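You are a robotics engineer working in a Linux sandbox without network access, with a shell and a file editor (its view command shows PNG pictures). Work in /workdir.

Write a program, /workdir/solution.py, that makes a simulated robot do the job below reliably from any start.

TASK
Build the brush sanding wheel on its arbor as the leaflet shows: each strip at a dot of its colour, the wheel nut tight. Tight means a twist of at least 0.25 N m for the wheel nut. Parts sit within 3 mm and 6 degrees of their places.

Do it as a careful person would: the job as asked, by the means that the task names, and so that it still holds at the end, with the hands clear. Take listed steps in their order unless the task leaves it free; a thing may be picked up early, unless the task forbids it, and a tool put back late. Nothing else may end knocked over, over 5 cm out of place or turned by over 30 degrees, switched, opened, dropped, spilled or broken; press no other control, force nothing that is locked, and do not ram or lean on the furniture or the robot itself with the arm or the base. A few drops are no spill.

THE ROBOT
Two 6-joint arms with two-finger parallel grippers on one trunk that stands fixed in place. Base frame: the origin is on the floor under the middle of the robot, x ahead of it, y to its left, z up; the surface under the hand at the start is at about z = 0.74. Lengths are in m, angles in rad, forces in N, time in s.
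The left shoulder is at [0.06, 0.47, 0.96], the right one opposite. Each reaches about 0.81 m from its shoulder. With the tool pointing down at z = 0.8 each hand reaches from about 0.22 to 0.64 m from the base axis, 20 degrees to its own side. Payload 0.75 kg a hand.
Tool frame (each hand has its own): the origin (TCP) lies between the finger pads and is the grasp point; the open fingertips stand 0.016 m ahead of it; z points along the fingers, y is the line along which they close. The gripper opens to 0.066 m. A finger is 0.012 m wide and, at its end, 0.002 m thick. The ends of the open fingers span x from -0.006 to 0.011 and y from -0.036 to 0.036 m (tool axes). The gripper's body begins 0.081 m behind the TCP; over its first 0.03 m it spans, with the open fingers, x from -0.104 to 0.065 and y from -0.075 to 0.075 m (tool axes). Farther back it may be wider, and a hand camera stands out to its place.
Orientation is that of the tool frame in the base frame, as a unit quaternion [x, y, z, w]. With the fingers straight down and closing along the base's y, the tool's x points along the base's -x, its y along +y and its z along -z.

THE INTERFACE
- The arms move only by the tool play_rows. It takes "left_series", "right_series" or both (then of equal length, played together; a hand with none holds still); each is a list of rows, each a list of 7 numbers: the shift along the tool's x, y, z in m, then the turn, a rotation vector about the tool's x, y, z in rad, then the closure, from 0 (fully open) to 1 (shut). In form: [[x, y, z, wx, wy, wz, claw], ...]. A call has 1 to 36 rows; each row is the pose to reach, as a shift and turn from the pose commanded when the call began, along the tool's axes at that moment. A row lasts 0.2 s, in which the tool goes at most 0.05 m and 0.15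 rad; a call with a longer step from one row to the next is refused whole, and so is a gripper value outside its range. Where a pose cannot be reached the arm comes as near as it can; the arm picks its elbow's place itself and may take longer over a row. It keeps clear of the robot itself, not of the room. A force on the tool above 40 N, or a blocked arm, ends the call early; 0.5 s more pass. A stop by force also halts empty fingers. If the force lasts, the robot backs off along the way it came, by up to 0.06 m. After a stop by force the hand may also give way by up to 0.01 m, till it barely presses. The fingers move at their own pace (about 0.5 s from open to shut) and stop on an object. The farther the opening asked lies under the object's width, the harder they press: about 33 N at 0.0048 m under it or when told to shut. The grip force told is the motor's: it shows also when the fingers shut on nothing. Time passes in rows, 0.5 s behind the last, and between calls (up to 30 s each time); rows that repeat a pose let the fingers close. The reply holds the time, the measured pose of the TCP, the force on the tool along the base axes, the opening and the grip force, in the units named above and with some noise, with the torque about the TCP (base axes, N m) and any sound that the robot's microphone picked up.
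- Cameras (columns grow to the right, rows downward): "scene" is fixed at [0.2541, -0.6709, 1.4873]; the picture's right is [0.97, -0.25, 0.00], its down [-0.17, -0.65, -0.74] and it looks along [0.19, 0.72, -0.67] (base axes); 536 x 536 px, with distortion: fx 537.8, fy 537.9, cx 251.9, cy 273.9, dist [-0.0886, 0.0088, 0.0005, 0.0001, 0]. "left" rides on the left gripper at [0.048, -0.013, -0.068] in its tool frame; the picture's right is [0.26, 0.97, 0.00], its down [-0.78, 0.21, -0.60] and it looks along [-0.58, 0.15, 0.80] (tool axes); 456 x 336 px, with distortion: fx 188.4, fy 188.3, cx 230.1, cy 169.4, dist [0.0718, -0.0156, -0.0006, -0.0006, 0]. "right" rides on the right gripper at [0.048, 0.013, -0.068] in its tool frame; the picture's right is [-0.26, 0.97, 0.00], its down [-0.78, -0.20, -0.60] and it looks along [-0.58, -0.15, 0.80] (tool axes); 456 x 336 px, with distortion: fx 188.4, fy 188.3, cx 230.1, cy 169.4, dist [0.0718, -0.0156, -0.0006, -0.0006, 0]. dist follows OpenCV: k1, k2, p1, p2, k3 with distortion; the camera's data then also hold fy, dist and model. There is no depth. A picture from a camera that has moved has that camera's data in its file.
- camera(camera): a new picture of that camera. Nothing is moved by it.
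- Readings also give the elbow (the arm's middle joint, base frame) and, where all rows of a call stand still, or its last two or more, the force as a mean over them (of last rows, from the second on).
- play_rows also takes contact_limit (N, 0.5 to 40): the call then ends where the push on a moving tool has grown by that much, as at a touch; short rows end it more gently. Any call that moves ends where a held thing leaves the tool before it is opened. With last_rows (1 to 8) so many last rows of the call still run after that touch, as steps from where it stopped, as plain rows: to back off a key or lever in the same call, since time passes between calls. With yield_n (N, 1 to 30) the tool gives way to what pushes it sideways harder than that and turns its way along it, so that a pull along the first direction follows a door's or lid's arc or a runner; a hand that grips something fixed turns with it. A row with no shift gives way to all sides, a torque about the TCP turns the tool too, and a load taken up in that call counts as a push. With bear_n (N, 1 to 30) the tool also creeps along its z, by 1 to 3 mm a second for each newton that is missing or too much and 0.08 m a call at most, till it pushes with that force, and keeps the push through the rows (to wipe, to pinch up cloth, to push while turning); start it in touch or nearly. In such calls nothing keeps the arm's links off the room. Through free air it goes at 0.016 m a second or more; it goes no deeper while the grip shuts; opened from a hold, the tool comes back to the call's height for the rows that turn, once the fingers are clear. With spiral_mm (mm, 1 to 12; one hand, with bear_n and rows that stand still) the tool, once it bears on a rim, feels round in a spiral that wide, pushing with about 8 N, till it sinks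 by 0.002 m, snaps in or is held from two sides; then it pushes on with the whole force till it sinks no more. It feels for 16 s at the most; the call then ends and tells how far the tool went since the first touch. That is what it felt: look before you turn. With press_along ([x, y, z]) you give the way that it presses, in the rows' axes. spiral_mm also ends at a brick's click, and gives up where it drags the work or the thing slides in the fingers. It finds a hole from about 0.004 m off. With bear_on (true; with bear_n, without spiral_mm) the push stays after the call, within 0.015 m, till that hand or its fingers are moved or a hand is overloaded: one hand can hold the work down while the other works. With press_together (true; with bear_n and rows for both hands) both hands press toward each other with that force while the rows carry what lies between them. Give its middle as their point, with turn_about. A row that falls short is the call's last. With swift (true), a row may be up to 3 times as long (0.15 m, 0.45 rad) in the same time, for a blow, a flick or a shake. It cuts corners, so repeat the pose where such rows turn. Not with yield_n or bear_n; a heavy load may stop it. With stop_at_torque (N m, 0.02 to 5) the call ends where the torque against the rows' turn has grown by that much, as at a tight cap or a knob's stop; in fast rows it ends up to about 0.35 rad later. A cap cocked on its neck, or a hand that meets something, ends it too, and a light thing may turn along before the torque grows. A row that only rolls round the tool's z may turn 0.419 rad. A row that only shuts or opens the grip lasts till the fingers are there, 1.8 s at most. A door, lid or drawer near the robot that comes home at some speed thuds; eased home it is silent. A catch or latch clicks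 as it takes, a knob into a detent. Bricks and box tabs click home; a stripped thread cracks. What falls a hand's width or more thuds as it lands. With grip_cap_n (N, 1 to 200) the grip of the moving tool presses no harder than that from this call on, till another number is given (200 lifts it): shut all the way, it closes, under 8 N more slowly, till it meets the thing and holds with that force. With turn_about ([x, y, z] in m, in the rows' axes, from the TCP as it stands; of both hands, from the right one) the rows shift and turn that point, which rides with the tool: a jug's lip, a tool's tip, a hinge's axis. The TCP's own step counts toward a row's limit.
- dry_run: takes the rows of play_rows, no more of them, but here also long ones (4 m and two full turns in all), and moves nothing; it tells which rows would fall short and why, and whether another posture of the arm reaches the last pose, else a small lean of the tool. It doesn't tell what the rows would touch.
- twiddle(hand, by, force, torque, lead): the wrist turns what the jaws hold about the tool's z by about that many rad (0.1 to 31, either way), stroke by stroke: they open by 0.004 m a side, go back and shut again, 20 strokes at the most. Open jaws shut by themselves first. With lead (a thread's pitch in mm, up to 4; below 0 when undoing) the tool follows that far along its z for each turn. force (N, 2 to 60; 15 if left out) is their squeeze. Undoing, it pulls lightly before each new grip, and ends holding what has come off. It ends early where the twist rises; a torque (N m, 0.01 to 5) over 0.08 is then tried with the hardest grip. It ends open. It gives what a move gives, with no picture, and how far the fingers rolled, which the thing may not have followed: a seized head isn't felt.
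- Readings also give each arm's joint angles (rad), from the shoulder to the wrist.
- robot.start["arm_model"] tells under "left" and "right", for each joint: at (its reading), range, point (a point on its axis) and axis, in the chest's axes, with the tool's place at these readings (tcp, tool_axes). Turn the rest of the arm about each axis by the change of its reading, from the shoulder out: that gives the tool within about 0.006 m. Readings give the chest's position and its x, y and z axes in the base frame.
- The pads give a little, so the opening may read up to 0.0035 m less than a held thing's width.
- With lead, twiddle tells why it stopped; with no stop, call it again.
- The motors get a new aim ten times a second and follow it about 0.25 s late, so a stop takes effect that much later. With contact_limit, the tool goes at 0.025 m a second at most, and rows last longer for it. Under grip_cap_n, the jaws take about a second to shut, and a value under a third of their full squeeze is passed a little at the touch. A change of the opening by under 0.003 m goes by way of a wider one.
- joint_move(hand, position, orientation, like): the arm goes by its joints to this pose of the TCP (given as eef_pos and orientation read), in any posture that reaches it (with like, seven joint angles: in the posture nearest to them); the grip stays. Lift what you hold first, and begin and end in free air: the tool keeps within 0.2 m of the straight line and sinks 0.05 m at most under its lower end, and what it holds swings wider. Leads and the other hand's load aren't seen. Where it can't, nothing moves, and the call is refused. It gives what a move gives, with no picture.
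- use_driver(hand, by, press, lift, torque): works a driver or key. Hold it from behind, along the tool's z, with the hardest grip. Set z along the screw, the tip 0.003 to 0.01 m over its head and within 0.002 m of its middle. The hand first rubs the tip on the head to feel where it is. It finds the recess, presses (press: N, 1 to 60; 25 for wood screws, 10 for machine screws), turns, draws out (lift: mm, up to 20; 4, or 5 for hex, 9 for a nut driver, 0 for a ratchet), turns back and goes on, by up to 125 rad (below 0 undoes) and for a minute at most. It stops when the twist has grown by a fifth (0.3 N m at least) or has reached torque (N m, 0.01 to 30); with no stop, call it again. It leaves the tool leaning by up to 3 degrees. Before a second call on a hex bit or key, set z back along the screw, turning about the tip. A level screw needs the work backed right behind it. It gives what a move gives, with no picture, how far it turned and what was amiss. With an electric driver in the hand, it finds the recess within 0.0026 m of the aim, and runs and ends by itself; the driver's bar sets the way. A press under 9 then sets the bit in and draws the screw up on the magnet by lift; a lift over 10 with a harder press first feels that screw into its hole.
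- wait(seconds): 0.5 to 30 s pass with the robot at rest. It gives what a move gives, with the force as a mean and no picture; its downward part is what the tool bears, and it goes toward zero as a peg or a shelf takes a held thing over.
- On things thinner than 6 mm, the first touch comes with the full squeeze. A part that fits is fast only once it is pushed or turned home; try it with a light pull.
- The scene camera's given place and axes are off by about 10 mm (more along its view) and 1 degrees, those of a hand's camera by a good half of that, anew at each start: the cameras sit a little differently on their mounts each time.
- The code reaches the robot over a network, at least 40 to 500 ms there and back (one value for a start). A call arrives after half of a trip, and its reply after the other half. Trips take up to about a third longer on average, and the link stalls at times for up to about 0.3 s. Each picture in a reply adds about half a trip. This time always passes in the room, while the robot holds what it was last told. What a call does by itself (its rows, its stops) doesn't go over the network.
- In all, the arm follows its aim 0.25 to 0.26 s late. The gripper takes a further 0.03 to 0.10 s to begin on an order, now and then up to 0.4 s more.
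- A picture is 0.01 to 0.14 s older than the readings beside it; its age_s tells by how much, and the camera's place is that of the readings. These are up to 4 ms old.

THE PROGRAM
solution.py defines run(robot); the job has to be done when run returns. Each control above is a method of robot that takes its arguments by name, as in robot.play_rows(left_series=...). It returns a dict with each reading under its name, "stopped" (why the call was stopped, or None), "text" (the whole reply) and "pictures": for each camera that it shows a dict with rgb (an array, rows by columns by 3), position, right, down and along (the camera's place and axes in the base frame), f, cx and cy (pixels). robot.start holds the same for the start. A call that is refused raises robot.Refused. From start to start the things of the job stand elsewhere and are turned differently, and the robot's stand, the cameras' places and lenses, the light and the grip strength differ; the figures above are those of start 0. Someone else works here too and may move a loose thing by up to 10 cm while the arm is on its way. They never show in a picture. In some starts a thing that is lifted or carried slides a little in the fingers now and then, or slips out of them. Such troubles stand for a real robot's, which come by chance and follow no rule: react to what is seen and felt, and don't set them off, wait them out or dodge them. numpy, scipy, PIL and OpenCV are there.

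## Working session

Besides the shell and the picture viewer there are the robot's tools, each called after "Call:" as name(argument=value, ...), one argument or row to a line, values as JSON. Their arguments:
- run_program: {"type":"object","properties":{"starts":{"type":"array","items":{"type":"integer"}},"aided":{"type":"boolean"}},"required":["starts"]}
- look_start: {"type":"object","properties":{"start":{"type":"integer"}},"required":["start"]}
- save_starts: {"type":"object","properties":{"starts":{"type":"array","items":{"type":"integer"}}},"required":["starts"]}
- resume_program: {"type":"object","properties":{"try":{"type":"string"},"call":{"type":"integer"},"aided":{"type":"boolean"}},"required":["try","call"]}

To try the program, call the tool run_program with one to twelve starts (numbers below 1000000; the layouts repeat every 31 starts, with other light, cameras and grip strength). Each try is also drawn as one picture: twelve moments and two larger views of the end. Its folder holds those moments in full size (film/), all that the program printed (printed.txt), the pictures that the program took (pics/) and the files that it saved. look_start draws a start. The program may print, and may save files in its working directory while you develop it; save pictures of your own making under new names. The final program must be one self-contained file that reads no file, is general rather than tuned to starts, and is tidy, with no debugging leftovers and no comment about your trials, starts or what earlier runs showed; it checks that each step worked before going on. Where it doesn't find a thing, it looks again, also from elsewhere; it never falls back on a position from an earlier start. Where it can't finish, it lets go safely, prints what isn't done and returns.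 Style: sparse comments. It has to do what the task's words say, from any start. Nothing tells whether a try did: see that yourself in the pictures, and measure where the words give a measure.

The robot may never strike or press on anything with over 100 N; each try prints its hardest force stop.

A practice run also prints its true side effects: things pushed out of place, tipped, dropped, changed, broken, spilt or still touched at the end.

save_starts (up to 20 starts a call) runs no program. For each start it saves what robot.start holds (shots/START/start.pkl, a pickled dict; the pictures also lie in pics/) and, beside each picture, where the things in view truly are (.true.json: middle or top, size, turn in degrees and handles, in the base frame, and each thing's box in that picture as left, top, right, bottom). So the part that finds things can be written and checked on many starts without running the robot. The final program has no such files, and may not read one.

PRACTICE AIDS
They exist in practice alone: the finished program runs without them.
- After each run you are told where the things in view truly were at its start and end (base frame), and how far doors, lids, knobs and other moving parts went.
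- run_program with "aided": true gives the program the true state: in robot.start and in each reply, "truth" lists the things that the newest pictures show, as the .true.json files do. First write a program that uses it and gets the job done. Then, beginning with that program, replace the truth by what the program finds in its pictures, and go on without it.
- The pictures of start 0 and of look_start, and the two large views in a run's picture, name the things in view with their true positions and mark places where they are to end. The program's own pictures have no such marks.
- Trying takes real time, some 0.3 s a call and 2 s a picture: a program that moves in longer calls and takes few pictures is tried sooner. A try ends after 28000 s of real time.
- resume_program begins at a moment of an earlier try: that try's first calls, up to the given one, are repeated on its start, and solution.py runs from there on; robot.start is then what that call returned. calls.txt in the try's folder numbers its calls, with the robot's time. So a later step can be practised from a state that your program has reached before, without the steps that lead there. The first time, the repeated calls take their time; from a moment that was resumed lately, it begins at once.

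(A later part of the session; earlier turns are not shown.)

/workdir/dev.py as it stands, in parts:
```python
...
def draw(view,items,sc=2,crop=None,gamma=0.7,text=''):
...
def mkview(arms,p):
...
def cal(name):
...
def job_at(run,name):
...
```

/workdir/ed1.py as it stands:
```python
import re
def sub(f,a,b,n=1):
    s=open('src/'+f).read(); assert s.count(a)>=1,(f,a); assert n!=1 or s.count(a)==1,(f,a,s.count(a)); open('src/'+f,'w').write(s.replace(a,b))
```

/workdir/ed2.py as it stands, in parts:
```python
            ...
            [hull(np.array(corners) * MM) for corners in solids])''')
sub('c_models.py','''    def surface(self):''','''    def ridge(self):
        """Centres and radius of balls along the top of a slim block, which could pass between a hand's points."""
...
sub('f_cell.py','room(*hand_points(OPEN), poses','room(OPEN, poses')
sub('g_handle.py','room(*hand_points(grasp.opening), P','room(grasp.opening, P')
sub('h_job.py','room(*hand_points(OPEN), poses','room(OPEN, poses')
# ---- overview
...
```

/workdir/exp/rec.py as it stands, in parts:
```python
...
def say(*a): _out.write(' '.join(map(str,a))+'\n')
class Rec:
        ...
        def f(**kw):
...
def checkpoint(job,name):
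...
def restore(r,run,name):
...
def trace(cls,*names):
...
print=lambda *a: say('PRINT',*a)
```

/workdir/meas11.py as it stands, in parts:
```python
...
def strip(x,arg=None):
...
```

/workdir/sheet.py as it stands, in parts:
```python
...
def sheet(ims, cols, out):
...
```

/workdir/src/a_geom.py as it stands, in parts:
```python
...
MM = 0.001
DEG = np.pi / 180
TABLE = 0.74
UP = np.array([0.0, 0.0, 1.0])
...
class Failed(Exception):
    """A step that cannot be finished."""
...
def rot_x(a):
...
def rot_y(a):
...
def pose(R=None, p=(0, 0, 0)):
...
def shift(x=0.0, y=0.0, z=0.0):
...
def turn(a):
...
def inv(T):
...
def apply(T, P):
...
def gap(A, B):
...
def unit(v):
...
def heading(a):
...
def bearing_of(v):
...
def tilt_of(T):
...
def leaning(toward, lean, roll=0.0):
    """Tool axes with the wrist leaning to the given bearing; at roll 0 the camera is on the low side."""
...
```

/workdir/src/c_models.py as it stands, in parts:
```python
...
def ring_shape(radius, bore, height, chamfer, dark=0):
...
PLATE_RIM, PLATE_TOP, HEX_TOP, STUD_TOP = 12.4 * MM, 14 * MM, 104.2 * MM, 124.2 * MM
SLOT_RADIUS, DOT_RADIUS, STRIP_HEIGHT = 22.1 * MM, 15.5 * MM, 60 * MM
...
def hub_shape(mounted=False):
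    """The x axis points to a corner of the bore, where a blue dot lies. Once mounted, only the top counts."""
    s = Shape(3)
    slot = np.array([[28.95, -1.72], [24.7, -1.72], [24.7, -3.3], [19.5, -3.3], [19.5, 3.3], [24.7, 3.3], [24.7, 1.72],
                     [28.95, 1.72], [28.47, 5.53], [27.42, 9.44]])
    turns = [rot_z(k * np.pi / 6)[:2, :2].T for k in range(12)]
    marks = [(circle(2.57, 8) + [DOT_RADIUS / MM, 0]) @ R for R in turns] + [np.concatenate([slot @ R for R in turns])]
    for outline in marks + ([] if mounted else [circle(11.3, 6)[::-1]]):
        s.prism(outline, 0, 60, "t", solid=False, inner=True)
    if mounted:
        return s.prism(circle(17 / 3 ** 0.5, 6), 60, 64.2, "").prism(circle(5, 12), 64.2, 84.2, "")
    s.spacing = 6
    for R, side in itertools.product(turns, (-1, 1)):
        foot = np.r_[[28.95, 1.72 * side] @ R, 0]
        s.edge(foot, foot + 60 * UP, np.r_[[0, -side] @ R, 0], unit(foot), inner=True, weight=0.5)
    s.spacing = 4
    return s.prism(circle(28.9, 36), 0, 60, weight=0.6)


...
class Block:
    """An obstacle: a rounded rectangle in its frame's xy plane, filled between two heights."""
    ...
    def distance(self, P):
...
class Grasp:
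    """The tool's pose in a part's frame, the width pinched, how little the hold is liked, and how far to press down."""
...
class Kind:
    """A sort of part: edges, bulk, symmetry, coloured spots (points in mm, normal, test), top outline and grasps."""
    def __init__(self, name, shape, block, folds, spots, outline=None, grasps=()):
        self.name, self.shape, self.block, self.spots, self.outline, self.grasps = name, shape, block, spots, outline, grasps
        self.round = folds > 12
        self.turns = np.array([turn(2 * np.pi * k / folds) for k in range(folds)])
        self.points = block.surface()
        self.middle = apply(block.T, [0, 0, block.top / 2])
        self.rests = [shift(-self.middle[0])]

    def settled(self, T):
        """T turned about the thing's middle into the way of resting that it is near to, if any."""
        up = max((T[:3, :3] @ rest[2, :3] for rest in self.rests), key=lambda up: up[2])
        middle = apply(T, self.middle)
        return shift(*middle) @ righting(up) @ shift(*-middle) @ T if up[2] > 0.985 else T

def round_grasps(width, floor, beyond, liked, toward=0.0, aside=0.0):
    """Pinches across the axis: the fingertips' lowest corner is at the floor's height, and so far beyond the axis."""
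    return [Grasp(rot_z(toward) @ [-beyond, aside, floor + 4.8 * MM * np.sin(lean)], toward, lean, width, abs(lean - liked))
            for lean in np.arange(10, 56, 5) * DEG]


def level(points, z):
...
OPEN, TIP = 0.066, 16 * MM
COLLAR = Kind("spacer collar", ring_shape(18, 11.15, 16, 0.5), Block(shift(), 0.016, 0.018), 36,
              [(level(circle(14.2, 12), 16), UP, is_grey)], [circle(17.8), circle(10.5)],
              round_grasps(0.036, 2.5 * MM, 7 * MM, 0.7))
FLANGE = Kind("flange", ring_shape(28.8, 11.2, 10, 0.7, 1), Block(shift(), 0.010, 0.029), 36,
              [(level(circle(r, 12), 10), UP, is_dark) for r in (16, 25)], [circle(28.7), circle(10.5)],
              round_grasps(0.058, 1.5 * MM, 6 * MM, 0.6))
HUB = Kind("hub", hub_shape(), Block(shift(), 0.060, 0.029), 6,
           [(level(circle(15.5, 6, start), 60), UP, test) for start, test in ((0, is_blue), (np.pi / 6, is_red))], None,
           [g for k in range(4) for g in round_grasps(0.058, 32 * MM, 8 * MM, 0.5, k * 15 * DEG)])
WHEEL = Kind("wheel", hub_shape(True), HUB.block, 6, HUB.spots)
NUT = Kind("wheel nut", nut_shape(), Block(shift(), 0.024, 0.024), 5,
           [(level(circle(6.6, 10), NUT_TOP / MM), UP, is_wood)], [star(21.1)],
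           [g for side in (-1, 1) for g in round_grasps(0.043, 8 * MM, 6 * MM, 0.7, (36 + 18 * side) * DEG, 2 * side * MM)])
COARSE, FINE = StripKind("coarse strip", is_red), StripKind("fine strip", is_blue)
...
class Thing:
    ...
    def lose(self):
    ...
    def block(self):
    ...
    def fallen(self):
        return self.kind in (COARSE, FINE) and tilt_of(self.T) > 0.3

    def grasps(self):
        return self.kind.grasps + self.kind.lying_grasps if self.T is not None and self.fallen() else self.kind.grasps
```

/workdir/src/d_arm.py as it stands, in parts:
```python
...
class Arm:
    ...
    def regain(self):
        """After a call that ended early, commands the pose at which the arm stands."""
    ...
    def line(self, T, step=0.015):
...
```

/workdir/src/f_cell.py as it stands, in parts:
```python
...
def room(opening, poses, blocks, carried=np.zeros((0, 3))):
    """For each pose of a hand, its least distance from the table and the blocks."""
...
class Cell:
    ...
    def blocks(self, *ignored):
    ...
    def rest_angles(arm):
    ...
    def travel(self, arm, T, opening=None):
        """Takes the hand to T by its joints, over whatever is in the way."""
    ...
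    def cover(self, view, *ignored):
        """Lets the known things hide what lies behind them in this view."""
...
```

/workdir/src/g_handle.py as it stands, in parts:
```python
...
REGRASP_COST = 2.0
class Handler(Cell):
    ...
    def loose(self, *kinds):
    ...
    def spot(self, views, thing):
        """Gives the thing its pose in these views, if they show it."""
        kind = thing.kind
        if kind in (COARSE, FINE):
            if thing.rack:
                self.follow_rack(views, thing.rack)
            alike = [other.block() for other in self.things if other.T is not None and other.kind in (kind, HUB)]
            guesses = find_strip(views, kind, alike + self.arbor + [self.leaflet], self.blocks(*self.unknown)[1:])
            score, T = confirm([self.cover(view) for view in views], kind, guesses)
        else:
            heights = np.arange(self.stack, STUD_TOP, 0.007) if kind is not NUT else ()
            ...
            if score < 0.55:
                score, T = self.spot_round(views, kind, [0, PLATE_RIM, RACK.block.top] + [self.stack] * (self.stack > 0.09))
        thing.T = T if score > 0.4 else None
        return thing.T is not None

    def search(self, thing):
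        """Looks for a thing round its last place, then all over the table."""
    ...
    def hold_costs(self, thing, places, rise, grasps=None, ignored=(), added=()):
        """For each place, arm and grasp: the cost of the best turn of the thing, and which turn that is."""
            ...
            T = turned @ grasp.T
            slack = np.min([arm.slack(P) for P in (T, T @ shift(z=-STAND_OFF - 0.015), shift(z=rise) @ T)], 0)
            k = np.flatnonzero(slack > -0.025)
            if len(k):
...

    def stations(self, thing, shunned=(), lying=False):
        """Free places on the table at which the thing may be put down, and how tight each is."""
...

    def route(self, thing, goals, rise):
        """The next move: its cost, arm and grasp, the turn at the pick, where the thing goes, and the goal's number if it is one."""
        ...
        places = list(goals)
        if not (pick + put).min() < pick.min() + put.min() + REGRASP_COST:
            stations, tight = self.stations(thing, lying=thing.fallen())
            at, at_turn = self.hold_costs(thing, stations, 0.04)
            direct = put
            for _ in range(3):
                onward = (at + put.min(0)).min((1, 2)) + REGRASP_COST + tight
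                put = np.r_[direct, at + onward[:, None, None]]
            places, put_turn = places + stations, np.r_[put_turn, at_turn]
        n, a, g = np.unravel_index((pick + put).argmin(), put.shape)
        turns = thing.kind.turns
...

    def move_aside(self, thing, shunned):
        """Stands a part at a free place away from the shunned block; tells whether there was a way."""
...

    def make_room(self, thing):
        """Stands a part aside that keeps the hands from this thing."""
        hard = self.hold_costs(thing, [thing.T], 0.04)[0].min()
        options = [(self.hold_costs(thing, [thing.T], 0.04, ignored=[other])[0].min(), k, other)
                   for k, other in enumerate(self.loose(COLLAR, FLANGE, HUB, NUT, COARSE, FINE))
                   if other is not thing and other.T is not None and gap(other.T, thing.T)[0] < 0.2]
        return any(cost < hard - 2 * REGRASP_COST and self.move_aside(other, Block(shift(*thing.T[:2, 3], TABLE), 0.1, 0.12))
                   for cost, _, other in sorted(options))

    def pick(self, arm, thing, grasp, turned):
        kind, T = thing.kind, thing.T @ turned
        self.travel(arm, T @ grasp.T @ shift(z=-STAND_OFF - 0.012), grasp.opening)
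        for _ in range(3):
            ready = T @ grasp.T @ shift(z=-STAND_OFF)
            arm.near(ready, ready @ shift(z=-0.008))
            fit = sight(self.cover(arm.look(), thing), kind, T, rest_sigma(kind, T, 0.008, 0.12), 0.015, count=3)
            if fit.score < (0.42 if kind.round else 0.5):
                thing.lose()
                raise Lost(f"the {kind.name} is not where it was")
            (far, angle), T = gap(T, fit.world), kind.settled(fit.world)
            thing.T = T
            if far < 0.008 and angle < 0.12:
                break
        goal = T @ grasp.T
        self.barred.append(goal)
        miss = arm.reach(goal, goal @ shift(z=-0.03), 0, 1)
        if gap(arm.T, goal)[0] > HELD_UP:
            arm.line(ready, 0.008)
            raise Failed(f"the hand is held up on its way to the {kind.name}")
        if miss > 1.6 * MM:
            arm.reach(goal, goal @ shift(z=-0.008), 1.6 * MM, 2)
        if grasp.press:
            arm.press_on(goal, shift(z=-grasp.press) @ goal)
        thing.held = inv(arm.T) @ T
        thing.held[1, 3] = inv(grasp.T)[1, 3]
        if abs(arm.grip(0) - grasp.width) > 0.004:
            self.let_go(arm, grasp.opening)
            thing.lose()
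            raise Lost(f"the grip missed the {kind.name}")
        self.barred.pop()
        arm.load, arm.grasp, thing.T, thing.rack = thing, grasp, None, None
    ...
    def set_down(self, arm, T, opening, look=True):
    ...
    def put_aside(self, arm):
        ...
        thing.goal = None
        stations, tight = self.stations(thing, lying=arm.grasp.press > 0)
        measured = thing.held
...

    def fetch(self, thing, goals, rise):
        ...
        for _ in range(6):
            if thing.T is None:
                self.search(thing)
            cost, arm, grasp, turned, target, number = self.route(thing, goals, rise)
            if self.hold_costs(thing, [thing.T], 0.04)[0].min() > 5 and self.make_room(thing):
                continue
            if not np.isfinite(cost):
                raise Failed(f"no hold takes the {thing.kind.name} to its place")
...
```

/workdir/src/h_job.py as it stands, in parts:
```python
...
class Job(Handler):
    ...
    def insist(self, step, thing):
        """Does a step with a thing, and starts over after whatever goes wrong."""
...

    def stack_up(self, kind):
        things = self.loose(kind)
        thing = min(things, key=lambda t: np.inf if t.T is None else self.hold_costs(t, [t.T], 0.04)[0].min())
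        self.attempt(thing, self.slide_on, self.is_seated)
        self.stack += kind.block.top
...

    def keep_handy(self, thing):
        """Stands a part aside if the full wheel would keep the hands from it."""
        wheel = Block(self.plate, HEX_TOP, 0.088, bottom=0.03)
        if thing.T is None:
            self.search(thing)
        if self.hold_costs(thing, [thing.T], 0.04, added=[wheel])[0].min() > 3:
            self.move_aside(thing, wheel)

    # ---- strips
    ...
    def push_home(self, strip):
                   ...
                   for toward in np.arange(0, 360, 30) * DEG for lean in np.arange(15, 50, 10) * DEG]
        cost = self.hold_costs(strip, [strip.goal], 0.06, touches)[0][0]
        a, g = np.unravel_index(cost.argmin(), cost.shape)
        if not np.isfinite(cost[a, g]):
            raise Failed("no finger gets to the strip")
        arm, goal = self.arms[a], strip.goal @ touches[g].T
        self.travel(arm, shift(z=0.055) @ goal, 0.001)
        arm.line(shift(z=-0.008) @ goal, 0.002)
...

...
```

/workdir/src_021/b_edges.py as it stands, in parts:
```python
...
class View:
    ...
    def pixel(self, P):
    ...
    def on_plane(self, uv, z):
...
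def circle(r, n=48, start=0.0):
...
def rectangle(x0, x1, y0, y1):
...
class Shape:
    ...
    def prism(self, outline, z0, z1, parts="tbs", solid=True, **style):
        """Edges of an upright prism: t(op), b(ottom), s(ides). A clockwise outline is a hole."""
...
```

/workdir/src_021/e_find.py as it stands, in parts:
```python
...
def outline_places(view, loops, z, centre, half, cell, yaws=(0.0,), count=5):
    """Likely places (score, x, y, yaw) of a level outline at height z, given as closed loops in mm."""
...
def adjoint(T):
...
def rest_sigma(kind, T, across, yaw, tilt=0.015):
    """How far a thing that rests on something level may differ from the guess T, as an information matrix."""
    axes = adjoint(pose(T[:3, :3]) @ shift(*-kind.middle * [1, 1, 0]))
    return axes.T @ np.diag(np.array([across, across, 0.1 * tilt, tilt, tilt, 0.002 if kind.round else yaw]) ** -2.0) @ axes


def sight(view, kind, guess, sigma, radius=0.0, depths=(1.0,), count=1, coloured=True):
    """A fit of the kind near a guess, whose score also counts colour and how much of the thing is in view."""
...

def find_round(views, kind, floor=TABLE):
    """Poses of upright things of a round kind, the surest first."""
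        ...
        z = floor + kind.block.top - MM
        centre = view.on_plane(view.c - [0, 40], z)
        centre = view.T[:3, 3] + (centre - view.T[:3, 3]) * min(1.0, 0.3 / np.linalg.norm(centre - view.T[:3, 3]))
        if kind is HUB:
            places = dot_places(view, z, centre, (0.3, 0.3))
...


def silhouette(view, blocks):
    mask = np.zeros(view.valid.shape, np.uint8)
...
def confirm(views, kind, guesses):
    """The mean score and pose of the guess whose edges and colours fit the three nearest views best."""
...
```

```bash
cd /workdir && cat > ed3.py <<'E'
from ed1 import *
# ---- kinds
sub('c_models.py','''    for outline in marks + ([] if mounted else [circle(11.3, 6)[::-1]]):
        s.prism(outline, 0, 60, "t", solid=False, inner=True)
    if mounted:
        return s.prism(circle(17 / 3 ** 0.5, 6), 60, 64.2, "").prism(circle(5, 12), 64.2, 84.2, "")
''','''    for R in turns:
        s.prism((circle(2.57, 8) + [DOT_RADIUS / MM, 0]) @ R, 0, 60, "t", solid=False, inner=True)
    s.prism(np.concatenate([slot @ R for R in turns]), 0, 60, "t" if mounted else "tb", solid=False, inner=True)
    if mounted:
        return s.prism(circle(17 / 3 ** 0.5, 6), 60, 64.2, "").prism(circle(5, 12), 64.2, 84.2, "")
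    s.prism(circle(11.3, 6)[::-1], 0, 60, "tb", solid=False, inner=True)
''')
sub('c_models.py','''    marks = [(circle(2.57, 8) + [DOT_RADIUS / MM, 0]) @ R for R in turns] + [np.concatenate([slot @ R for R in turns])]
''','')
sub('c_models.py','''        self.rests = [shift(-self.middle[0])]

    def settled(self, T):
        """T turned about the thing's middle into the way of resting that it is near to, if any."""
        up = max((T[:3, :3] @ rest[2, :3] for rest in self.rests), key=lambda up: up[2])
''','''        self.rests, self.lying_grasps = [shift(-self.middle[0])], []

    def ups(self, T):
        return [T[:3, :3] @ rest[2, :3] for rest in self.rests]

    def settled(self, T):
        """T turned about the thing's middle into the way of resting that it is near to, if any."""
        up = max(self.ups(T), key=lambda up: up[2])
''')
sub('c_models.py','''def round_grasps(''','''class RollerKind(Kind):
    """A cylinder, which may come to lie on its side or on its head. lines: what it shows from above as it lies (mm)."""

    def __init__(self, *description, lines):
        super().__init__(*description)
        self.lines, radius = lines, self.block.radius
        self.rests.append(pose(rot_y(np.pi / 2), radius * UP) @ shift(*-self.middle))
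        self.lying_grasps = [Grasp(self.middle + 0.007 * leaning(toward, lean)[:, 2], toward, lean, 2 * radius, 1)
                             for toward in np.arange(0, 359 / len(self.turns), 15) * DEG
                             for lean in np.array([60, 70, 82, 98, 112, 125, 140]) * DEG]

    def ups(self, T):
        return [T[:3, 2], -T[:3, 2], unit(UP - T[2, 2] * T[:3, 2])]


def round_grasps(''')
sub('c_models.py','''COLLAR = Kind("spacer collar", ring_shape(18, 11.15, 16, 0.5), Block(shift(), 0.016, 0.018), 36,
              [(level(circle(14.2, 12), 16), UP, is_grey)], [circle(17.8), circle(10.5)],
              round_grasps(0.036, 2.5 * MM, 7 * MM, 0.7))''','''COLLAR = RollerKind("spacer collar", ring_shape(18, 11.15, 16, 0.5), Block(shift(), 0.016, 0.018), 36,
                    [(level(circle(14.2, 12), 16), UP, is_grey)], [circle(17.8), circle(10.5)],
                    round_grasps(0.036, 2.5 * MM, 7 * MM, 0.7), lines=[rectangle(-8, 8, -18, 18)])''')
sub('c_models.py','''HUB = Kind("hub", hub_shape(), Block(shift(), 0.060, 0.029), 6,
           [(level(circle(15.5, 6, start), 60), UP, test) for start, test in ((0, is_blue), (np.pi / 6, is_red))], None,
           [g for k in range(4) for g in round_grasps(0.058, 32 * MM, 8 * MM, 0.5, k * 15 * DEG)])''','''HUB = RollerKind("hub", hub_shape(), Block(shift(), 0.060, 0.029), 6,
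                 [(level(circle(15.5, 6, start), 60), UP, test) for start, test in ((0, is_blue), (np.pi / 6, is_red))],
                 [circle(28.9), circle(10.5)], [g for k in range(4) for g in round_grasps(0.058, 32 * MM, 8 * MM, 0.5, k * 15 * DEG)],
                 lines=[np.array([[-30.0, y], [30, y]]) for y in range(-20, 21, 4)])''')
sub('c_models.py','''        return self.kind in (COARSE, FINE) and tilt_of(self.T) > 0.3
''','''        return self.T is not None and tilt_of(self.T) > 0.3
''')
sub('c_models.py','if self.T is not None and self.fallen() else','if self.fallen() else')
# ---- finding
sub('e_find.py','0.002 if kind.round else yaw]) ** -2.0) @ axes','yaw]) ** -2.0) @ axes')
sub('e_find.py','''    axes = adjoint(pose(T[:3, :3]) @ shift(*-kind.middle * [1, 1, 0]))
''','''    axes = adjoint(pose(T[:3, :3]) @ shift(*-kind.middle * [1, 1, tilt_of(T) > 1]))
    yaw = 0.002 if kind.round and tilt_of(T) < 1 else yaw
''')
sub('e_find.py','''def find_round(views, kind, floor=TABLE):''','''def foreground(view, z):
    """The middle of the near part of the picture, on the plane at height z."""
    ray = view.on_plane(view.c - [0, 40], z) - view.T[:3, 3]
    return view.T[:3, 3] + ray * min(1.0, 0.3 / np.linalg.norm(ray))


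def find_round(views, kind, floor=TABLE):''')
sub('e_find.py','''        centre = view.on_plane(view.c - [0, 40], z)
        centre = view.T[:3, 3] + (centre - view.T[:3, 3]) * min(1.0, 0.3 / np.linalg.norm(centre - view.T[:3, 3]))
''','''        centre = foreground(view, z)
''')
sub('e_find.py','''def silhouette(view, blocks):''','''def find_toppled(views, kind, others):
    """Likely poses of a cylinder that lies on its side or stands on its head, clear of the other things."""
    radius, height, found = kind.block.radius, kind.block.top, []
    ways = [(kind.lines, 1.4 * radius, np.arange(0, 180, 15) * DEG, kind.rests[1])]
    ways += [(kind.outline, height, (0.0,), pose(rot_y(np.pi), height * UP))] * (not kind.round)
    for view, (loops, z, yaws, rest) in itertools.product(views, ways):
        places = []
        for _, x, y, yaw in outline_places(view, loops, TABLE + z, foreground(view, TABLE + z), (0.3, 0.3), 0.002, yaws, 12):
            T = shift(x, y, TABLE) @ turn(yaw) @ rest
            if len(places) < 3 and min(block.distance(np.array([x, y, TABLE + 0.01])) for block in others) > 0.004 and all(
                    gap(T, other)[0] > 0.02 for other in places):
                places.append(T)
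        for T, roll in itertools.product(places, (0,) if kind.round else (0, 10, 20)):
            T = T @ turn(roll * DEG)
            fit = sight(view, kind, T, rest_sigma(kind, T, 0.01, 0.15, 0.03), 0.012, coloured=False)
            found.append((fit.score * min(1.0, 0.3 / np.linalg.norm(fit.T[:3, 3])), kind.settled(fit.world)))
    best = [T for _, T in sorted(found, key=lambda f: -f[0])[:6]]
    flip = shift(*kind.middle) @ pose(rot_x(np.pi)) @ shift(*-kind.middle)
    return best + [T @ F for T in best for F in (turn(np.pi / 6), flip, flip @ turn(np.pi / 6)) if not kind.round]


def silhouette(view, blocks):''')
sub('g_handle.py','''+ [self.stack] * (self.stack > 0.09))
''','''+ [self.stack] * (self.stack > 0.09))
            if T is None and isinstance(kind, RollerKind):
                guesses = find_toppled(views, kind, self.blocks(*self.unknown))
                score, T = confirm([self.cover(view) for view in views], kind, guesses)
''')
sub('g_handle.py','lying=arm.grasp.press > 0)','lying=arm.grasp not in thing.kind.grasps)')
sub('g_handle.py','k = np.flatnonzero(slack > -0.025)','k = np.flatnonzero(slack > -0.05)')
# ---- making room
s=open('src/g_handle.py').read(); a=s.index('    def make_room'); b=s.index('    def pick(')
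s=s[:a]+'''    def make_room(self, thing):
        """Stands a part aside that keeps the hands from this thing; tells whether there was one."""
        hard = self.pick_cost(thing)
        near = sorted((other for other in self.loose(COLLAR, FLANGE, HUB, NUT, COARSE, FINE) if other is not thing and other.T is not None),
                      key=lambda other: gap(other.T, thing.T)[0])[:5]
        options = [(self.pick_cost(thing, ignored=group) + 2 * REGRASP_COST * size, group[0])
                   for size in (1, 2) for group in itertools.combinations(near, size)]
        return any(cost < hard and self.move_aside(other, Block(shift(*thing.T[:2, 3], TABLE), 0.1, 0.12))
                   for cost, other in sorted(options, key=lambda option: option[0]))

    def touch(self, thing, T, touches):
        """The arm and tool pose for the easiest of these touches of the shut fingertips on a thing at T."""
        cost, best_turn = (a[0] for a in self.hold_costs(thing, [T], 0.03, touches))
        a, g = np.unravel_index(cost.argmin(), cost.shape)
        if not np.isfinite(cost[a, g]):
            raise Failed(f"no finger gets to the {thing.kind.name}")
        return self.arms[a], T @ thing.kind.turns[best_turn[a, g]] @ touches[g].T

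    def drag(self, flange):
        """Draws a flange that no pinch gets at to a better place, with the fingertips on its near side."""
        arm, start = self.touch(flange, flange.T, [Grasp(np.array([0.019, 0, 0.0105 + 0.0048 * np.sin(lean)]), 0, lean, 0.0)
                                                   for lean in np.arange(30, 61, 5) * DEG])
        moves = [shift(*0.045 * heading(bearing_of(-start[:3, 2]) + swing)) for swing in np.arange(-90, 91, 15) * DEG]
        free = room(0.0, np.array(moves) @ start, self.blocks(flange), apply(inv(start) @ flange.T @ shift(z=0.01), FLANGE.points))
        cost = self.hold_costs(flange, np.array(moves) @ flange.T, 0.04)[0].min((1, 2)).clip(0, 20) + 5000 * np.maximum(0.004 - free, 0)
        self.travel(arm, shift(z=0.02) @ start, 0.001)
        arm.line(shift(z=-0.008) @ start, 0.003)
        arm.line(shift(z=-0.008) @ moves[cost.argmin()] @ start, 0.003)
        arm.line(shift(z=0.03) @ arm.T)
        flange.lose()

    def get_at(self, thing):
        """Finds a thing and sees to it that a hand can take it."""
        for _ in range(4):
            if thing.T is None:
                self.search(thing)
            if self.pick_cost(thing) < 5 or not self.make_room(thing):
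                if np.isfinite(self.pick_cost(thing)) or thing.kind is not FLANGE:
                    return
                self.drag(thing)
        raise Failed(f"no hand gets at the {thing.kind.name}")

'''+s[b:]
open('src/g_handle.py','w').write(s)
sub('g_handle.py','''    def stations(self''','''    def pick_cost(self, thing, **changes):
        return np.inf if thing.T is None else self.hold_costs(thing, [thing.T], 0.04, **changes)[0].min()

    def stations(self''')
sub('g_handle.py','''            if thing.T is None:
                self.search(thing)
            cost, arm, grasp, turned, target, number = self.route(thing, goals, rise)
            if self.hold_costs(thing, [thing.T], 0.04)[0].min() > 5 and self.make_room(thing):
                continue
''','''            self.get_at(thing)
            cost, arm, grasp, turned, target, number = self.route(thing, goals, rise)
''')
sub('h_job.py','''        things = self.loose(kind)
        thing = min(things, key=lambda t: np.inf if t.T is None else self.hold_costs(t, [t.T], 0.04)[0].min())
''','''        thing = max(self.loose(kind), key=lambda t: self.pick_cost(t, added=[self.wheel_block()]))
''')
sub('h_job.py','''        wheel = Block(self.plate, HEX_TOP, 0.088, bottom=0.03)
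        if thing.T is None:
            self.search(thing)
        if self.hold_costs(thing, [thing.T], 0.04, added=[wheel])[0].min() > 3:
            self.move_aside(thing, wheel)
''','''        self.get_at(thing)
        if self.pick_cost(thing, added=[self.wheel_block()]) > 3:
            self.move_aside(thing, self.wheel_block())
''')
sub('h_job.py','''    def stack_up(self, kind):''','''    def wheel_block(self):
        return Block(self.plate, HEX_TOP, 0.088, bottom=0.03)

    def stack_up(self, kind):''')
sub('h_job.py','''        cost = self.hold_costs(strip, [strip.goal], 0.06, touches)[0][0]
        a, g = np.unravel_index(cost.argmin(), cost.shape)
        if not np.isfinite(cost[a, g]):
            raise Failed("no finger gets to the strip")
        arm, goal = self.arms[a], strip.goal @ touches[g].T
''','''        arm, goal = self.touch(strip, strip.goal, touches)
''')
sub('g_handle.py','''    def touch(self, thing, T, touches):''','''    def touch(self, thing, T, touches, rise):''')
sub('g_handle.py','self.hold_costs(thing, [T], 0.03, touches)','self.hold_costs(thing, [T], rise, touches)')
sub('g_handle.py','for lean in np.arange(30, 61, 5) * DEG])','for lean in np.arange(30, 61, 5) * DEG], 0.03)')
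sub('h_job.py','self.touch(strip, strip.goal, touches)','self.touch(strip, strip.goal, touches, 0.06)')
E
python3 ed3.py && cat > meas34.py <<'E'
from pk import *
L,arms=cal('021_start13'); job=job_at('021_start13','f2')
hub=job.loose(HUB)[0]; hub.lose()
views=[mkview(arms,p) for p in L['pics'][38:55]]
t0=time.time(); G=find_toppled(views,HUB,job.blocks()); print(time.time()-t0)
for T in G[:6]: print(apply(T,HUB.middle),T[:3,2])
t0=time.time()
for T in G:
    s,T=confirm([job.cover(v) for v in views],HUB,[T]); print('%.2f'%s,apply(T,HUB.middle),T[:3,2],T[:3,0])
print(time.time()-t0)
s,hub.T=confirm(views,HUB,G); t0=time.time()
r=job.route(hub,[job.plate@shift(z=job.stack)],0.11); print(r[0],r[1].side,np.arccos(-r[2].T[2,2])/DEG,r[4],r[5],time.time()-t0)
ims=[]
for n in (1,15,16):
    v=views[n]; u=v.pixel(apply(hub.T,[HUB.middle]))[0].astype(int); x0=int(np.clip(u[0]-50,0,356)); y0=int(np.clip(u[1]-50,0,236))
    ims.append(draw(v,[(HUB.shape,inv(v.T)@hub.T)],3,(x0,y0,x0+100,y0+100),1))
sheet(ims,3,'v/a.png')
E
python3 meas34.py
```

```text
8.390265941619873
[ 0.417 -0.11   0.767] [-0.885  0.466  0.   ]
[ 0.408 -0.128  0.768] [-0.887  0.462  0.   ]
[ 0.409 -0.124  0.768] [-0.865  0.501  0.   ]
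[ 0.436 -0.035  0.768] [-0. -0. -1.]
[ 0.435 -0.042  0.769] [ 0. -0. -1.]
[ 0.409 -0.124  0.767] [-0.849  0.529 -0.   ]
0.53 [ 0.419 -0.108  0.767] [-0.888  0.459  0.   ] [ 0.043  0.083 -0.996]
0.38 [ 0.411 -0.128  0.769] [-0.889  0.458 -0.   ] [-0.166 -0.323 -0.932]
0.34 [ 0.412 -0.127  0.77 ] [-0.884  0.467 -0.   ] [-0.001 -0.002 -1.   ]
0.04 [ 0.436 -0.034  0.768] [ 0. -0. -1.] [-0.978  0.208 -0.   ]
0.08 [ 0.439 -0.042  0.769] [-0. -0. -1.] [-0.997 -0.081  0.   ]
0.26 [ 0.411 -0.124  0.766] [-0.853  0.522 -0.   ] [-0.107 -0.175 -0.979]
0.53 [ 0.419 -0.108  0.767] [-0.888  0.459  0.   ] [-0.191 -0.37  -0.909]
0.61 [ 0.418 -0.108  0.767] [ 0.89  -0.456 -0.   ] [ 0.041  0.08  -0.996]
0.61 [ 0.418 -0.108  0.767] [ 0.89  -0.456 -0.   ] [ 0.263  0.513 -0.817]
0.38 [ 0.411 -0.128  0.769] [-0.889  0.458 -0.   ] [-0.358 -0.693 -0.625]
0.41 [ 0.411 -0.128  0.769] [ 0.89  -0.457  0.   ] [-0.166 -0.323 -0.932]
0.42 [ 0.411 -0.128  0.769] [ 0.889 -0.458  0.   ] [ 0.07   0.135 -0.988]
0.34 [ 0.412 -0.127  0.77 ] [-0.884  0.468 -0.   ] [-0.235 -0.443 -0.865]
0.38 [ 0.412 -0.127  0.77 ] [ 0.882 -0.47   0.   ] [-0.002 -0.004 -1.   ]
0.38 [ 0.412 -0.127  0.77 ] [ 0.882 -0.471  0.   ] [ 0.234  0.438 -0.868]
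0.08 [ 0.435 -0.038  0.77 ] [-0.  0. -1.] [-0.711  0.703 -0.   ]
0.01 [ 0.434 -0.035  0.768] [ 0. -0.  1.] [-0.961  0.277 -0.   ]
0.01 [ 0.435 -0.038  0.769] [-0. -0.  1.] [-0.964 -0.266  0.   ]
0.07 [ 0.433 -0.04   0.769] [-0.  0. -1.] [-0.906  0.424 -0.   ]
0.02 [ 0.433 -0.042  0.77 ] [0. 0. 1.] [-0.994 -0.107  0.   ]
0.01 [ 0.433 -0.043  0.769] [-0.  0.  1.] [-0.814 -0.581  0.   ]
0.26 [ 0.411 -0.124  0.766] [-0.853  0.521 -0.   ] [-0.348 -0.569 -0.745]
0.31 [ 0.411 -0.125  0.767] [ 0.867 -0.498 -0.   ] [-0.097 -0.169 -0.981]
0.32 [ 0.412 -0.124  0.767] [ 0.86  -0.511  0.   ] [ 0.16   0.27  -0.949]
6.751600980758667
5.364212926889853 right 112.0 [[-0.866  0.5    0.     0.37 ]
 [ 0.    -0.     1.     0.05 ]
 [ 0.5    0.866  0.     0.769]
 [ 0.     0.     0.     1.   ]] None 9.683463335037231
```

View /workdir/v/a.png

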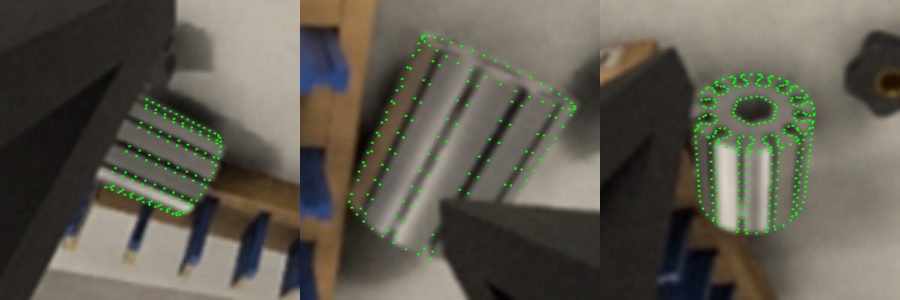

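```bash
cd /workdir && cat > ed4.py <<'E'
from ed1 import *
sub('g_handle.py','''        if not (pick + put).min() < pick.min() + put.min() + REGRASP_COST:
            stations, tight = self.stations(thing, lying=thing.fallen())
            at, at_turn = self.hold_costs(thing, stations, 0.04)
            direct = put
            for _ in range(3):
                onward = (at + put.min(0)).min((1, 2)) + REGRASP_COST + tight
                put = np.r_[direct, at + onward[:, None, None]]
            places, put_turn = places + stations, np.r_[put_turn, at_turn]
''','''        if thing.fallen() or not (pick + put).min() < pick.min() + put.min() + REGRASP_COST:
            stations, tight = self.stations(thing, lying=thing.fallen())
            at, at_turn = self.hold_costs(thing, stations, 0.04)
            onward = np.where([T[2, 2] > 0.9 for T in stations], (at + put.min(0)).min((1, 2)), np.inf)
            for _ in range(3):
                via = at + (onward + REGRASP_COST + tight)[:, None, None]
                onward = np.minimum(onward, (at + via.min(0)).min((1, 2)))
            put = np.r_[put + (np.inf if thing.fallen() else 0), via]
            places, put_turn = places + stations, np.r_[put_turn, at_turn]
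''')
E
python3 ed4.py; grep -n "checkpoint" runs/021_start1/out.txt | tail -2; sed -n 485,497p runs/021_start1/out.txt; grep "checkpoint stock" runs/021_start{0,25,23,5}/out.txt; tail -3 runs/021_start13/calls.txt; sed -n 136,139p runs/021_start13/calls.txt | cut -c1-150
cat >> exp/rec.py <<'E'
def resume(r,cases):
    """cases: (run, checkpoint, call, function)"""
    for run,cp,call,f in cases:
        L=_pk.load(open(f'/workdir/runs/{run}/log.pkl','rb')); c0=L['extra']['cp'][cp]['call']; n0=L['extra'].get('n0',0)
        reps=[c for c in L['log'][:(call or c0)-n0] if c[0]!='camera']
        if abs(reps[-1][2]['t']-r.start.get('t',reps[-1][2]['t']))<2.5 and (not 'left_eef_pos' in r.start or np.allclose(reps[-1][2]['left_eef_pos']+reps[-1][2]['right_eef_pos'],list(r.start['left_eef_pos'])+list(r.start['right_eef_pos']),atol=0.002)): break
    else: raise Exception('no case')
    job=restore(r,run,cp); r.n0=r.extra['n0']=call or c0
    if call:
        for a in job.arms:
            a.closure=1-min(a.width,OPEN)/OPEN; a.regain()
        job.working=max(job.arms,key=lambda a:np.abs(a.q-job.rest_angles(a)).max())
    say('case',run,cp,call); checkpoint(job,'resumed'); f(job)
trace(Job,'drag','get_at','keep_handy')
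E
cat > exp/e9.py <<'E'
def hub_lying(job):
    job.loose(HUB)[0].lose(); job.stack_up(HUB)
def far_flange(job):
    job.stack_up(FLANGE)
def tight(job):
    job.stack_up(COLLAR); job.stack_up(FLANGE)
    for thing in job.loose(FLANGE, NUT): job.insist(job.keep_handy, thing)
    job.stack_up(HUB)
def lay(job,thing,T,grasps):
    # practice only: puts a thing down in another attitude
    pick,pt=job.hold_costs(thing,[thing.T],0.04,grasps); put,qt=job.hold_costs(thing,T,0.04,grasps)
    n,a,g=np.unravel_index((pick+put).argmin(),put.shape); say('lay',(pick+put).min()); K=thing.kind.turns
    job.pick(job.arms[a],thing,grasps[g],K[pt[0,a,g]]); job.set_down(job.arms[a],T[n]@K[qt[n,a,g]],grasps[g].opening)
def topple(job):
    c=job.loose(COLLAR)[0]; h=job.loose(HUB)[0]
    S=lambda t:[T for T,k in zip(*job.stations(t,lying=True)) if k<0.5 and T[2,2]<0.5]
    lay(job,c,S(c),COLLAR.grasps); c.lose(); job.stack_up(COLLAR); job.stack_up(FLANGE)
    lay(job,h,S(h),HUB.grasps+HUB.lying_grasps)
    lay(job,h,[T@pose(rot_y(np.pi),0.06*UP) for T,k in zip(*job.stations(h)) if k<0.5],HUB.lying_grasps); h.lose(); job.stack_up(HUB)
def experiment(r):
    resume(r,[('021_start13','f2',137,hub_lying),('021_start1','f15',468,far_flange),('021_start25','stock',0,tight),('021_start5','stock',0,topple)])
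E
python3 build.py e9; python3 mock2.py 14 >/dev/null 2>&1; cat mock2.py | head -20
```

```text
457:== checkpoint f14 call 442 t 1124.3
484:== checkpoint f15 call 463 t 1173.1
>attempt flange . . @463 t1173
 >slide_on flange @463 t1173
  >route flange . 0.0492 @463 t1173
   = (2.263 left g(0,35) [0.0 0.0 0.0 150] [525.4 32.4 839.7 140] 0)
  >pick left flange g(0,35) [0.0 0.0 0.0 150] @463 t1173
   see#94 flange 0.02 91 [-19.1  15.    1.1   1.   -0.5   0. ]
   ! Lost the flange is not where it was
  ! Lost the flange is not where it was
PRINT Trying again: the flange is not where it was.
 >slide_on flange @467 t1186
  >search flange @467 t1186
   >spot . flange @473 t1195
    spotted 3 (array([791.4, 306.6, 742.9]), 'up', array([ 0.,  0., 10.]), 'x', array([10., -0.,  0.]))
runs/021_start0/out.txt:== checkpoint stock call 52 t 85.0
runs/021_start25/out.txt:== checkpoint stock call 52 t 98.9
runs/021_start23/out.txt:== checkpoint stock call 52 t 80.8
runs/021_start5/out.txt:== checkpoint stock call 52 t 92.9
351 791.9 s play_rows
352 792.0 s camera
353 802.1 s play_rows
136 345.5 s play_rows
137 346.4 s joint_move
138 349.8 s play_rows
139 350.0 s camera
# offline run: replays survey pictures of a logged run, then fakes perfect perception
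import sys,os,types,pickle,numpy as np
src=open('/workdir/solution.py').read(); os.chdir('/tmp/x_start14'); sys.path.insert(0,'/workdir')
from mock import Mock
G={'__name__':'sol'}; exec(compile(src,'solution.py','exec'),G); globals().update({k:v for k,v in G.items() if k[0]!='_'})
n=int(sys.argv[1]); m=Mock(n); L=pickle.load(open(f'/workdir/runs/010_start{n}/log.pkl','rb'))
pics=iter(L['pics'][:24]); cam0=m.camera
import io,contextlib
def cam(camera):
    p=next(pics,None)
    if p is not None: assert p['cam']==camera; return {'pictures':{camera:p}}
    with contextlib.redirect_stdout(io.StringIO()): return cam0(camera)
m.camera=cam
s0=G['_sight']
def fake(view,kind,guess,*a,**k):
    if view.n<24: return s0(view,kind,guess,*a,**k)
    f=Fit(inv(view.T)@guess,None,1.0,100); f.world=guess; return f
G['_sight']=fake
p0=Job.pick
def pk(self,arm,thing,grasp,turned):
```

Call:
resume_program(
  try="021_start13",
  call=137,
  aided=true,
)

```text
start 13: the program ran to its end; ended at 1151 s after 295 calls; force stops 0; side effects: none; picture: runs/022_start13/film.png
truly, at the start (base frame, m): spacer collar middle [0.322, 0.357, 0.748], turned -163.0 degrees; flange middle [0.528, 0.303, 0.745], turned 180.0 degrees; flange middle [0.461, 0.138, 0.745], turned -16.0 degrees; slotted hub middle [0.59, -0.039, 0.77], turned -143.0 degrees; coarse brush strip middle [0.502, 0.463, 0.778], turned -81.0 degrees; coarse brush strip middle [0.542, 0.469, 0.778], turned -81.0 degrees; coarse brush strip middle [0.581, 0.475, 0.778], turned -81.0 degrees; coarse brush strip middle [0.621, 0.481, 0.778], turned -81.0 degrees; coarse brush strip middle [0.66, 0.487, 0.778], turned -81.0 degrees; coarse brush strip middle [0.7, 0.494, 0.778], turned -81.0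 degrees; fine brush strip middle [0.375, -0.177, 0.778], turned -100.0 degrees; fine brush strip middle [0.414, -0.184, 0.778], turned -100.0 degrees; fine brush strip middle [0.453, -0.191, 0.778], turned -100.0 degrees; fine brush strip middle [0.493, -0.198, 0.778], turned -100.0 degrees; fine brush strip middle [0.532, -0.206, 0.778], turned -100.0 degrees; fine brush strip middle [0.571, -0.213, 0.778], turned -100.0 degrees
truly, at the end (base frame, m): flange middle [0.575, 0.132, 0.775], turned 88.0 degrees; flange middle [0.461, 0.138, 0.745], turned -16.0 degrees; slotted hub middle [0.575, 0.132, 0.81], turned -150.0 degrees; coarse brush strip middle [0.502, 0.463, 0.778], turned -81.0 degrees; coarse brush strip middle [0.542, 0.469, 0.778], turned -81.0 degrees; coarse brush strip middle [0.581, 0.475, 0.778], turned -81.0 degrees; coarse brush strip middle [0.621, 0.481, 0.778], turned -81.0 degrees; coarse brush strip middle [0.66, 0.487, 0.778], turned -81.0 degrees; coarse brush strip middle [0.7, 0.494, 0.778], turned -81.0 degrees; fine brush strip middle [0.374, -0.178, 0.778], turned -100.0 degrees; fine brush strip middle [0.414, -0.185, 0.778], turned -100.0 degrees; fine brush strip middle [0.453, -0.192, 0.778], turned -100.0 degrees; fine brush strip middle [0.492, -0.199, 0.778], turned -100.0 degrees; fine brush strip middle [0.532, -0.206, 0.778], turned -100.0 degrees; fine brush strip middle [0.571, -0.213, 0.778], turned -100.0 degrees; wheel nut middle [0.407, -0.026, 0.752], turned 113.0 degrees
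Failed(f"the {thing.kind.name} could not be fitted")
<run_path>.Failed: the hub could not be fitted
```

Call:
resume_program(
  try="021_start25",
  call=52,
  aided=true,
)

```text
start 25: the program ran to its end; ended at 385 s after 93 calls; force stops 0; side effects: none; picture: runs/023_start25/film.png
truly, at the start (base frame, m): spacer collar middle [0.484, 0.21, 0.748], turned 16.0 degrees; flange middle [0.753, 0.337, 0.745], turned -126.0 degrees; flange middle [0.595, -0.05, 0.745], turned 92.0 degrees; slotted hub middle [0.548, 0.129, 0.77], turned -72.0 degrees; coarse brush strip middle [0.376, 0.357, 0.778], turned -85.0 degrees; coarse brush strip middle [0.416, 0.361, 0.778], turned -85.0 degrees; coarse brush strip middle [0.456, 0.365, 0.778], turned -85.0 degrees; coarse brush strip middle [0.496, 0.368, 0.778], turned -85.0 degrees; coarse brush strip middle [0.536, 0.372, 0.778], turned -85.0 degrees; coarse brush strip middle [0.576, 0.376, 0.778], turned -85.0 degrees; fine brush strip middle [0.334, -0.166, 0.778], turned -88.0 degrees; fine brush strip middle [0.374, -0.164, 0.778], turned -88.0 degrees; fine brush strip middle [0.414, -0.163, 0.778], turned -88.0 degrees; fine brush strip middle [0.454, -0.161, 0.778], turned -88.0 degrees; fine brush strip middle [0.494, -0.16, 0.778], turned -88.0 degrees; fine brush strip middle [0.534, -0.158, 0.778], turned -88.0 degrees
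truly, at the end (base frame, m): flange middle [0.374, 0.099, 0.745], turned 117.0 degrees; flange middle [0.525, 0.032, 0.775], turned 78.0 degrees; slotted hub middle [0.525, 0.032, 0.81], turned -30.0 degrees; coarse brush strip middle [0.376, 0.357, 0.778], turned -85.0 degrees; coarse brush strip middle [0.416, 0.361, 0.778], turned -85.0 degrees; coarse brush strip middle [0.456, 0.365, 0.778], turned -85.0 degrees; coarse brush strip middle [0.496, 0.368, 0.778], turned -85.0 degrees; fine brush strip middle [0.334, -0.166, 0.778], turned -88.0 degrees; fine brush strip middle [0.374, -0.164, 0.778], turned -88.0 degrees; fine brush strip middle [0.414, -0.163, 0.778], turned -88.0 degrees; fine brush strip middle [0.454, -0.161, 0.778], turned -88.0 degrees; fine brush strip middle [0.494, -0.16, 0.778], turned -88.0 degrees; fine brush strip middle [0.396, -0.039, 0.77], turned 1.0 degrees; wheel nut middle [0.307, -0.007, 0.752], turned -161.0 degrees; fine strip rack middle [0.434, -0.161, 0.752], turned -88.0 degrees; leaflet middle [0.787, 0.038, 0.873], turned -91.0 degrees
```

Call:
resume_program(
  try="021_start5",
  call=52,
  aided=true,
)

```text
start 5: the program ran to its end; ended at 428 s after 111 calls; force stops 0; side effects: bw hub is still touched; picture: runs/024_start5/film.png
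truly, at the start (base frame, m): spacer collar middle [0.256, 0.225, 0.748], turned 45.0 degrees; flange middle [0.519, 0.211, 0.745], turned -161.0 degrees; flange middle [0.568, -0.07, 0.745], turned -79.0 degrees; slotted hub middle [0.377, 0.149, 0.77], turned -53.0 degrees; coarse brush strip middle [0.48, 0.411, 0.778], turned -116.0 degrees; coarse brush strip middle [0.516, 0.394, 0.778], turned -116.0 degrees; coarse brush strip middle [0.552, 0.376, 0.778], turned -116.0 degrees; coarse brush strip middle [0.588, 0.359, 0.778], turned -116.0 degrees; coarse brush strip middle [0.624, 0.342, 0.778], turned -116.0 degrees; coarse brush strip middle [0.66, 0.324, 0.778], turned -116.0 degrees; fine brush strip middle [0.387, -0.292, 0.778], turned -100.0 degrees; fine brush strip middle [0.426, -0.299, 0.778], turned -100.0 degrees; fine brush strip middle [0.465, -0.306, 0.778], turned -100.0 degrees; fine brush strip middle [0.505, -0.313, 0.778], turned -100.0 degrees; fine brush strip middle [0.544, -0.321, 0.778], turned -100.0 degrees; fine brush strip middle [0.583, -0.328, 0.778], turned -100.0 degrees
truly, at the end (base frame, m): flange middle [0.519, 0.211, 0.745], turned -161.0 degrees; flange middle [0.525, 0.032, 0.775], turned -50.0 degrees; slotted hub middle [0.371, 0.002, 0.77], turned -92.0 degrees; coarse brush strip middle [0.48, 0.411, 0.778], turned -116.0 degrees; coarse brush strip middle [0.516, 0.394, 0.778], turned -116.0 degrees; coarse brush strip middle [0.552, 0.376, 0.778], turned -116.0 degrees; coarse brush strip middle [0.588, 0.359, 0.778], turned -116.0 degrees; coarse brush strip middle [0.624, 0.342, 0.778], turned -116.0 degrees; coarse brush strip middle [0.66, 0.324, 0.778], turned -116.0 degrees; fine brush strip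 middle [0.387, -0.292, 0.778], turned -100.0 degrees; fine brush strip middle [0.426, -0.299, 0.778], turned -100.0 degrees; fine brush strip middle [0.465, -0.306, 0.778], turned -100.0 degrees; fine brush strip middle [0.505, -0.313, 0.778], turned -100.0 degrees; fine brush strip middle [0.544, -0.321, 0.778], turned -100.0 degrees; fine brush strip middle [0.583, -0.328, 0.778], turned -100.0 degrees; wheel nut middle [0.36, -0.13, 0.752], turned 19.0 degrees
ped: the right arm row 3 (row 3: the arm would meet the robot's body; short by 0.003 m and 0.0 rad)
```

Call:
resume_program(
  try="021_start1",
  call=468,
  aided=true,
)

```text
start 1: the program ran to its end; ended at 1757 s after 286 calls; force stops 0; side effects: none; picture: runs/025_start1/film.png
truly, at the start (base frame, m): spacer collar middle [0.258, 0.111, 0.748], turned -56.0 degrees; flange middle [0.713, 0.277, 0.745], turned -107.0 degrees; flange middle [0.425, 0.116, 0.745], turned 68.0 degrees; slotted hub middle [0.543, -0.167, 0.77], turned -50.0 degrees; coarse brush strip middle [0.424, 0.357, 0.778], turned -82.0 degrees; coarse brush strip middle [0.464, 0.362, 0.778], turned -82.0 degrees; coarse brush strip middle [0.503, 0.368, 0.778], turned -82.0 degrees; coarse brush strip middle [0.543, 0.373, 0.778], turned -82.0 degrees; coarse brush strip middle [0.582, 0.378, 0.778], turned -82.0 degrees; coarse brush strip middle [0.622, 0.383, 0.778], turned -82.0 degrees; fine brush strip middle [0.459, -0.29, 0.778], turned -96.0 degrees; fine brush strip middle [0.499, -0.294, 0.778], turned -96.0 degrees; fine brush strip middle [0.539, -0.299, 0.778], turned -96.0 degrees; fine brush strip middle [0.579, -0.303, 0.778], turned -96.0 degrees; fine brush strip middle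 [0.619, -0.307, 0.778], turned -96.0 degrees; fine brush strip middle [0.658, -0.311, 0.778], turned -96.0 degrees
truly, at the end (base frame, m): flange middle [0.793, 0.304, 0.745], turned -109.0 degrees; slotted hub middle [0.525, 0.032, 0.81], turned -89.0 degrees; coarse brush strip middle [0.525, -0.015, 0.81], turned -89.0 degrees; coarse brush strip middle [0.565, 0.056, 0.81], turned 31.0 degrees; coarse brush strip middle [0.524, 0.079, 0.81], turned 91.0 degrees; coarse brush strip middle [0.566, 0.009, 0.81], turned -29.0 degrees; coarse brush strip middle [0.484, 0.008, 0.81], turned -149.0 degrees; coarse brush strip middle [0.484, 0.055, 0.81], turned 151.0 degrees; fine brush strip middle [0.478, 0.031, 0.81], turned -180.0 degrees; fine brush strip middle [0.501, 0.072, 0.81], turned 121.0 degrees; fine brush strip middle [0.548, 0.073, 0.81], turned 60.0 degrees; fine brush strip middle [0.502, -0.009, 0.81], turned -120.0 degrees; fine brush strip middle [0.572, 0.032, 0.81], turned 1.0 degrees; fine brush strip middle [0.548, -0.009, 0.81], turned -61.0 degrees; wheel nut middle [0.427, -0.105, 0.752], turned 99.0 degrees; coarse strip rack middle [0.523, 0.371, 0.752], turned -82.0 degrees
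led(f"the {thing.kind.name} could not be fitted")
<run_path>.Failed: the flange could not be fitted
```

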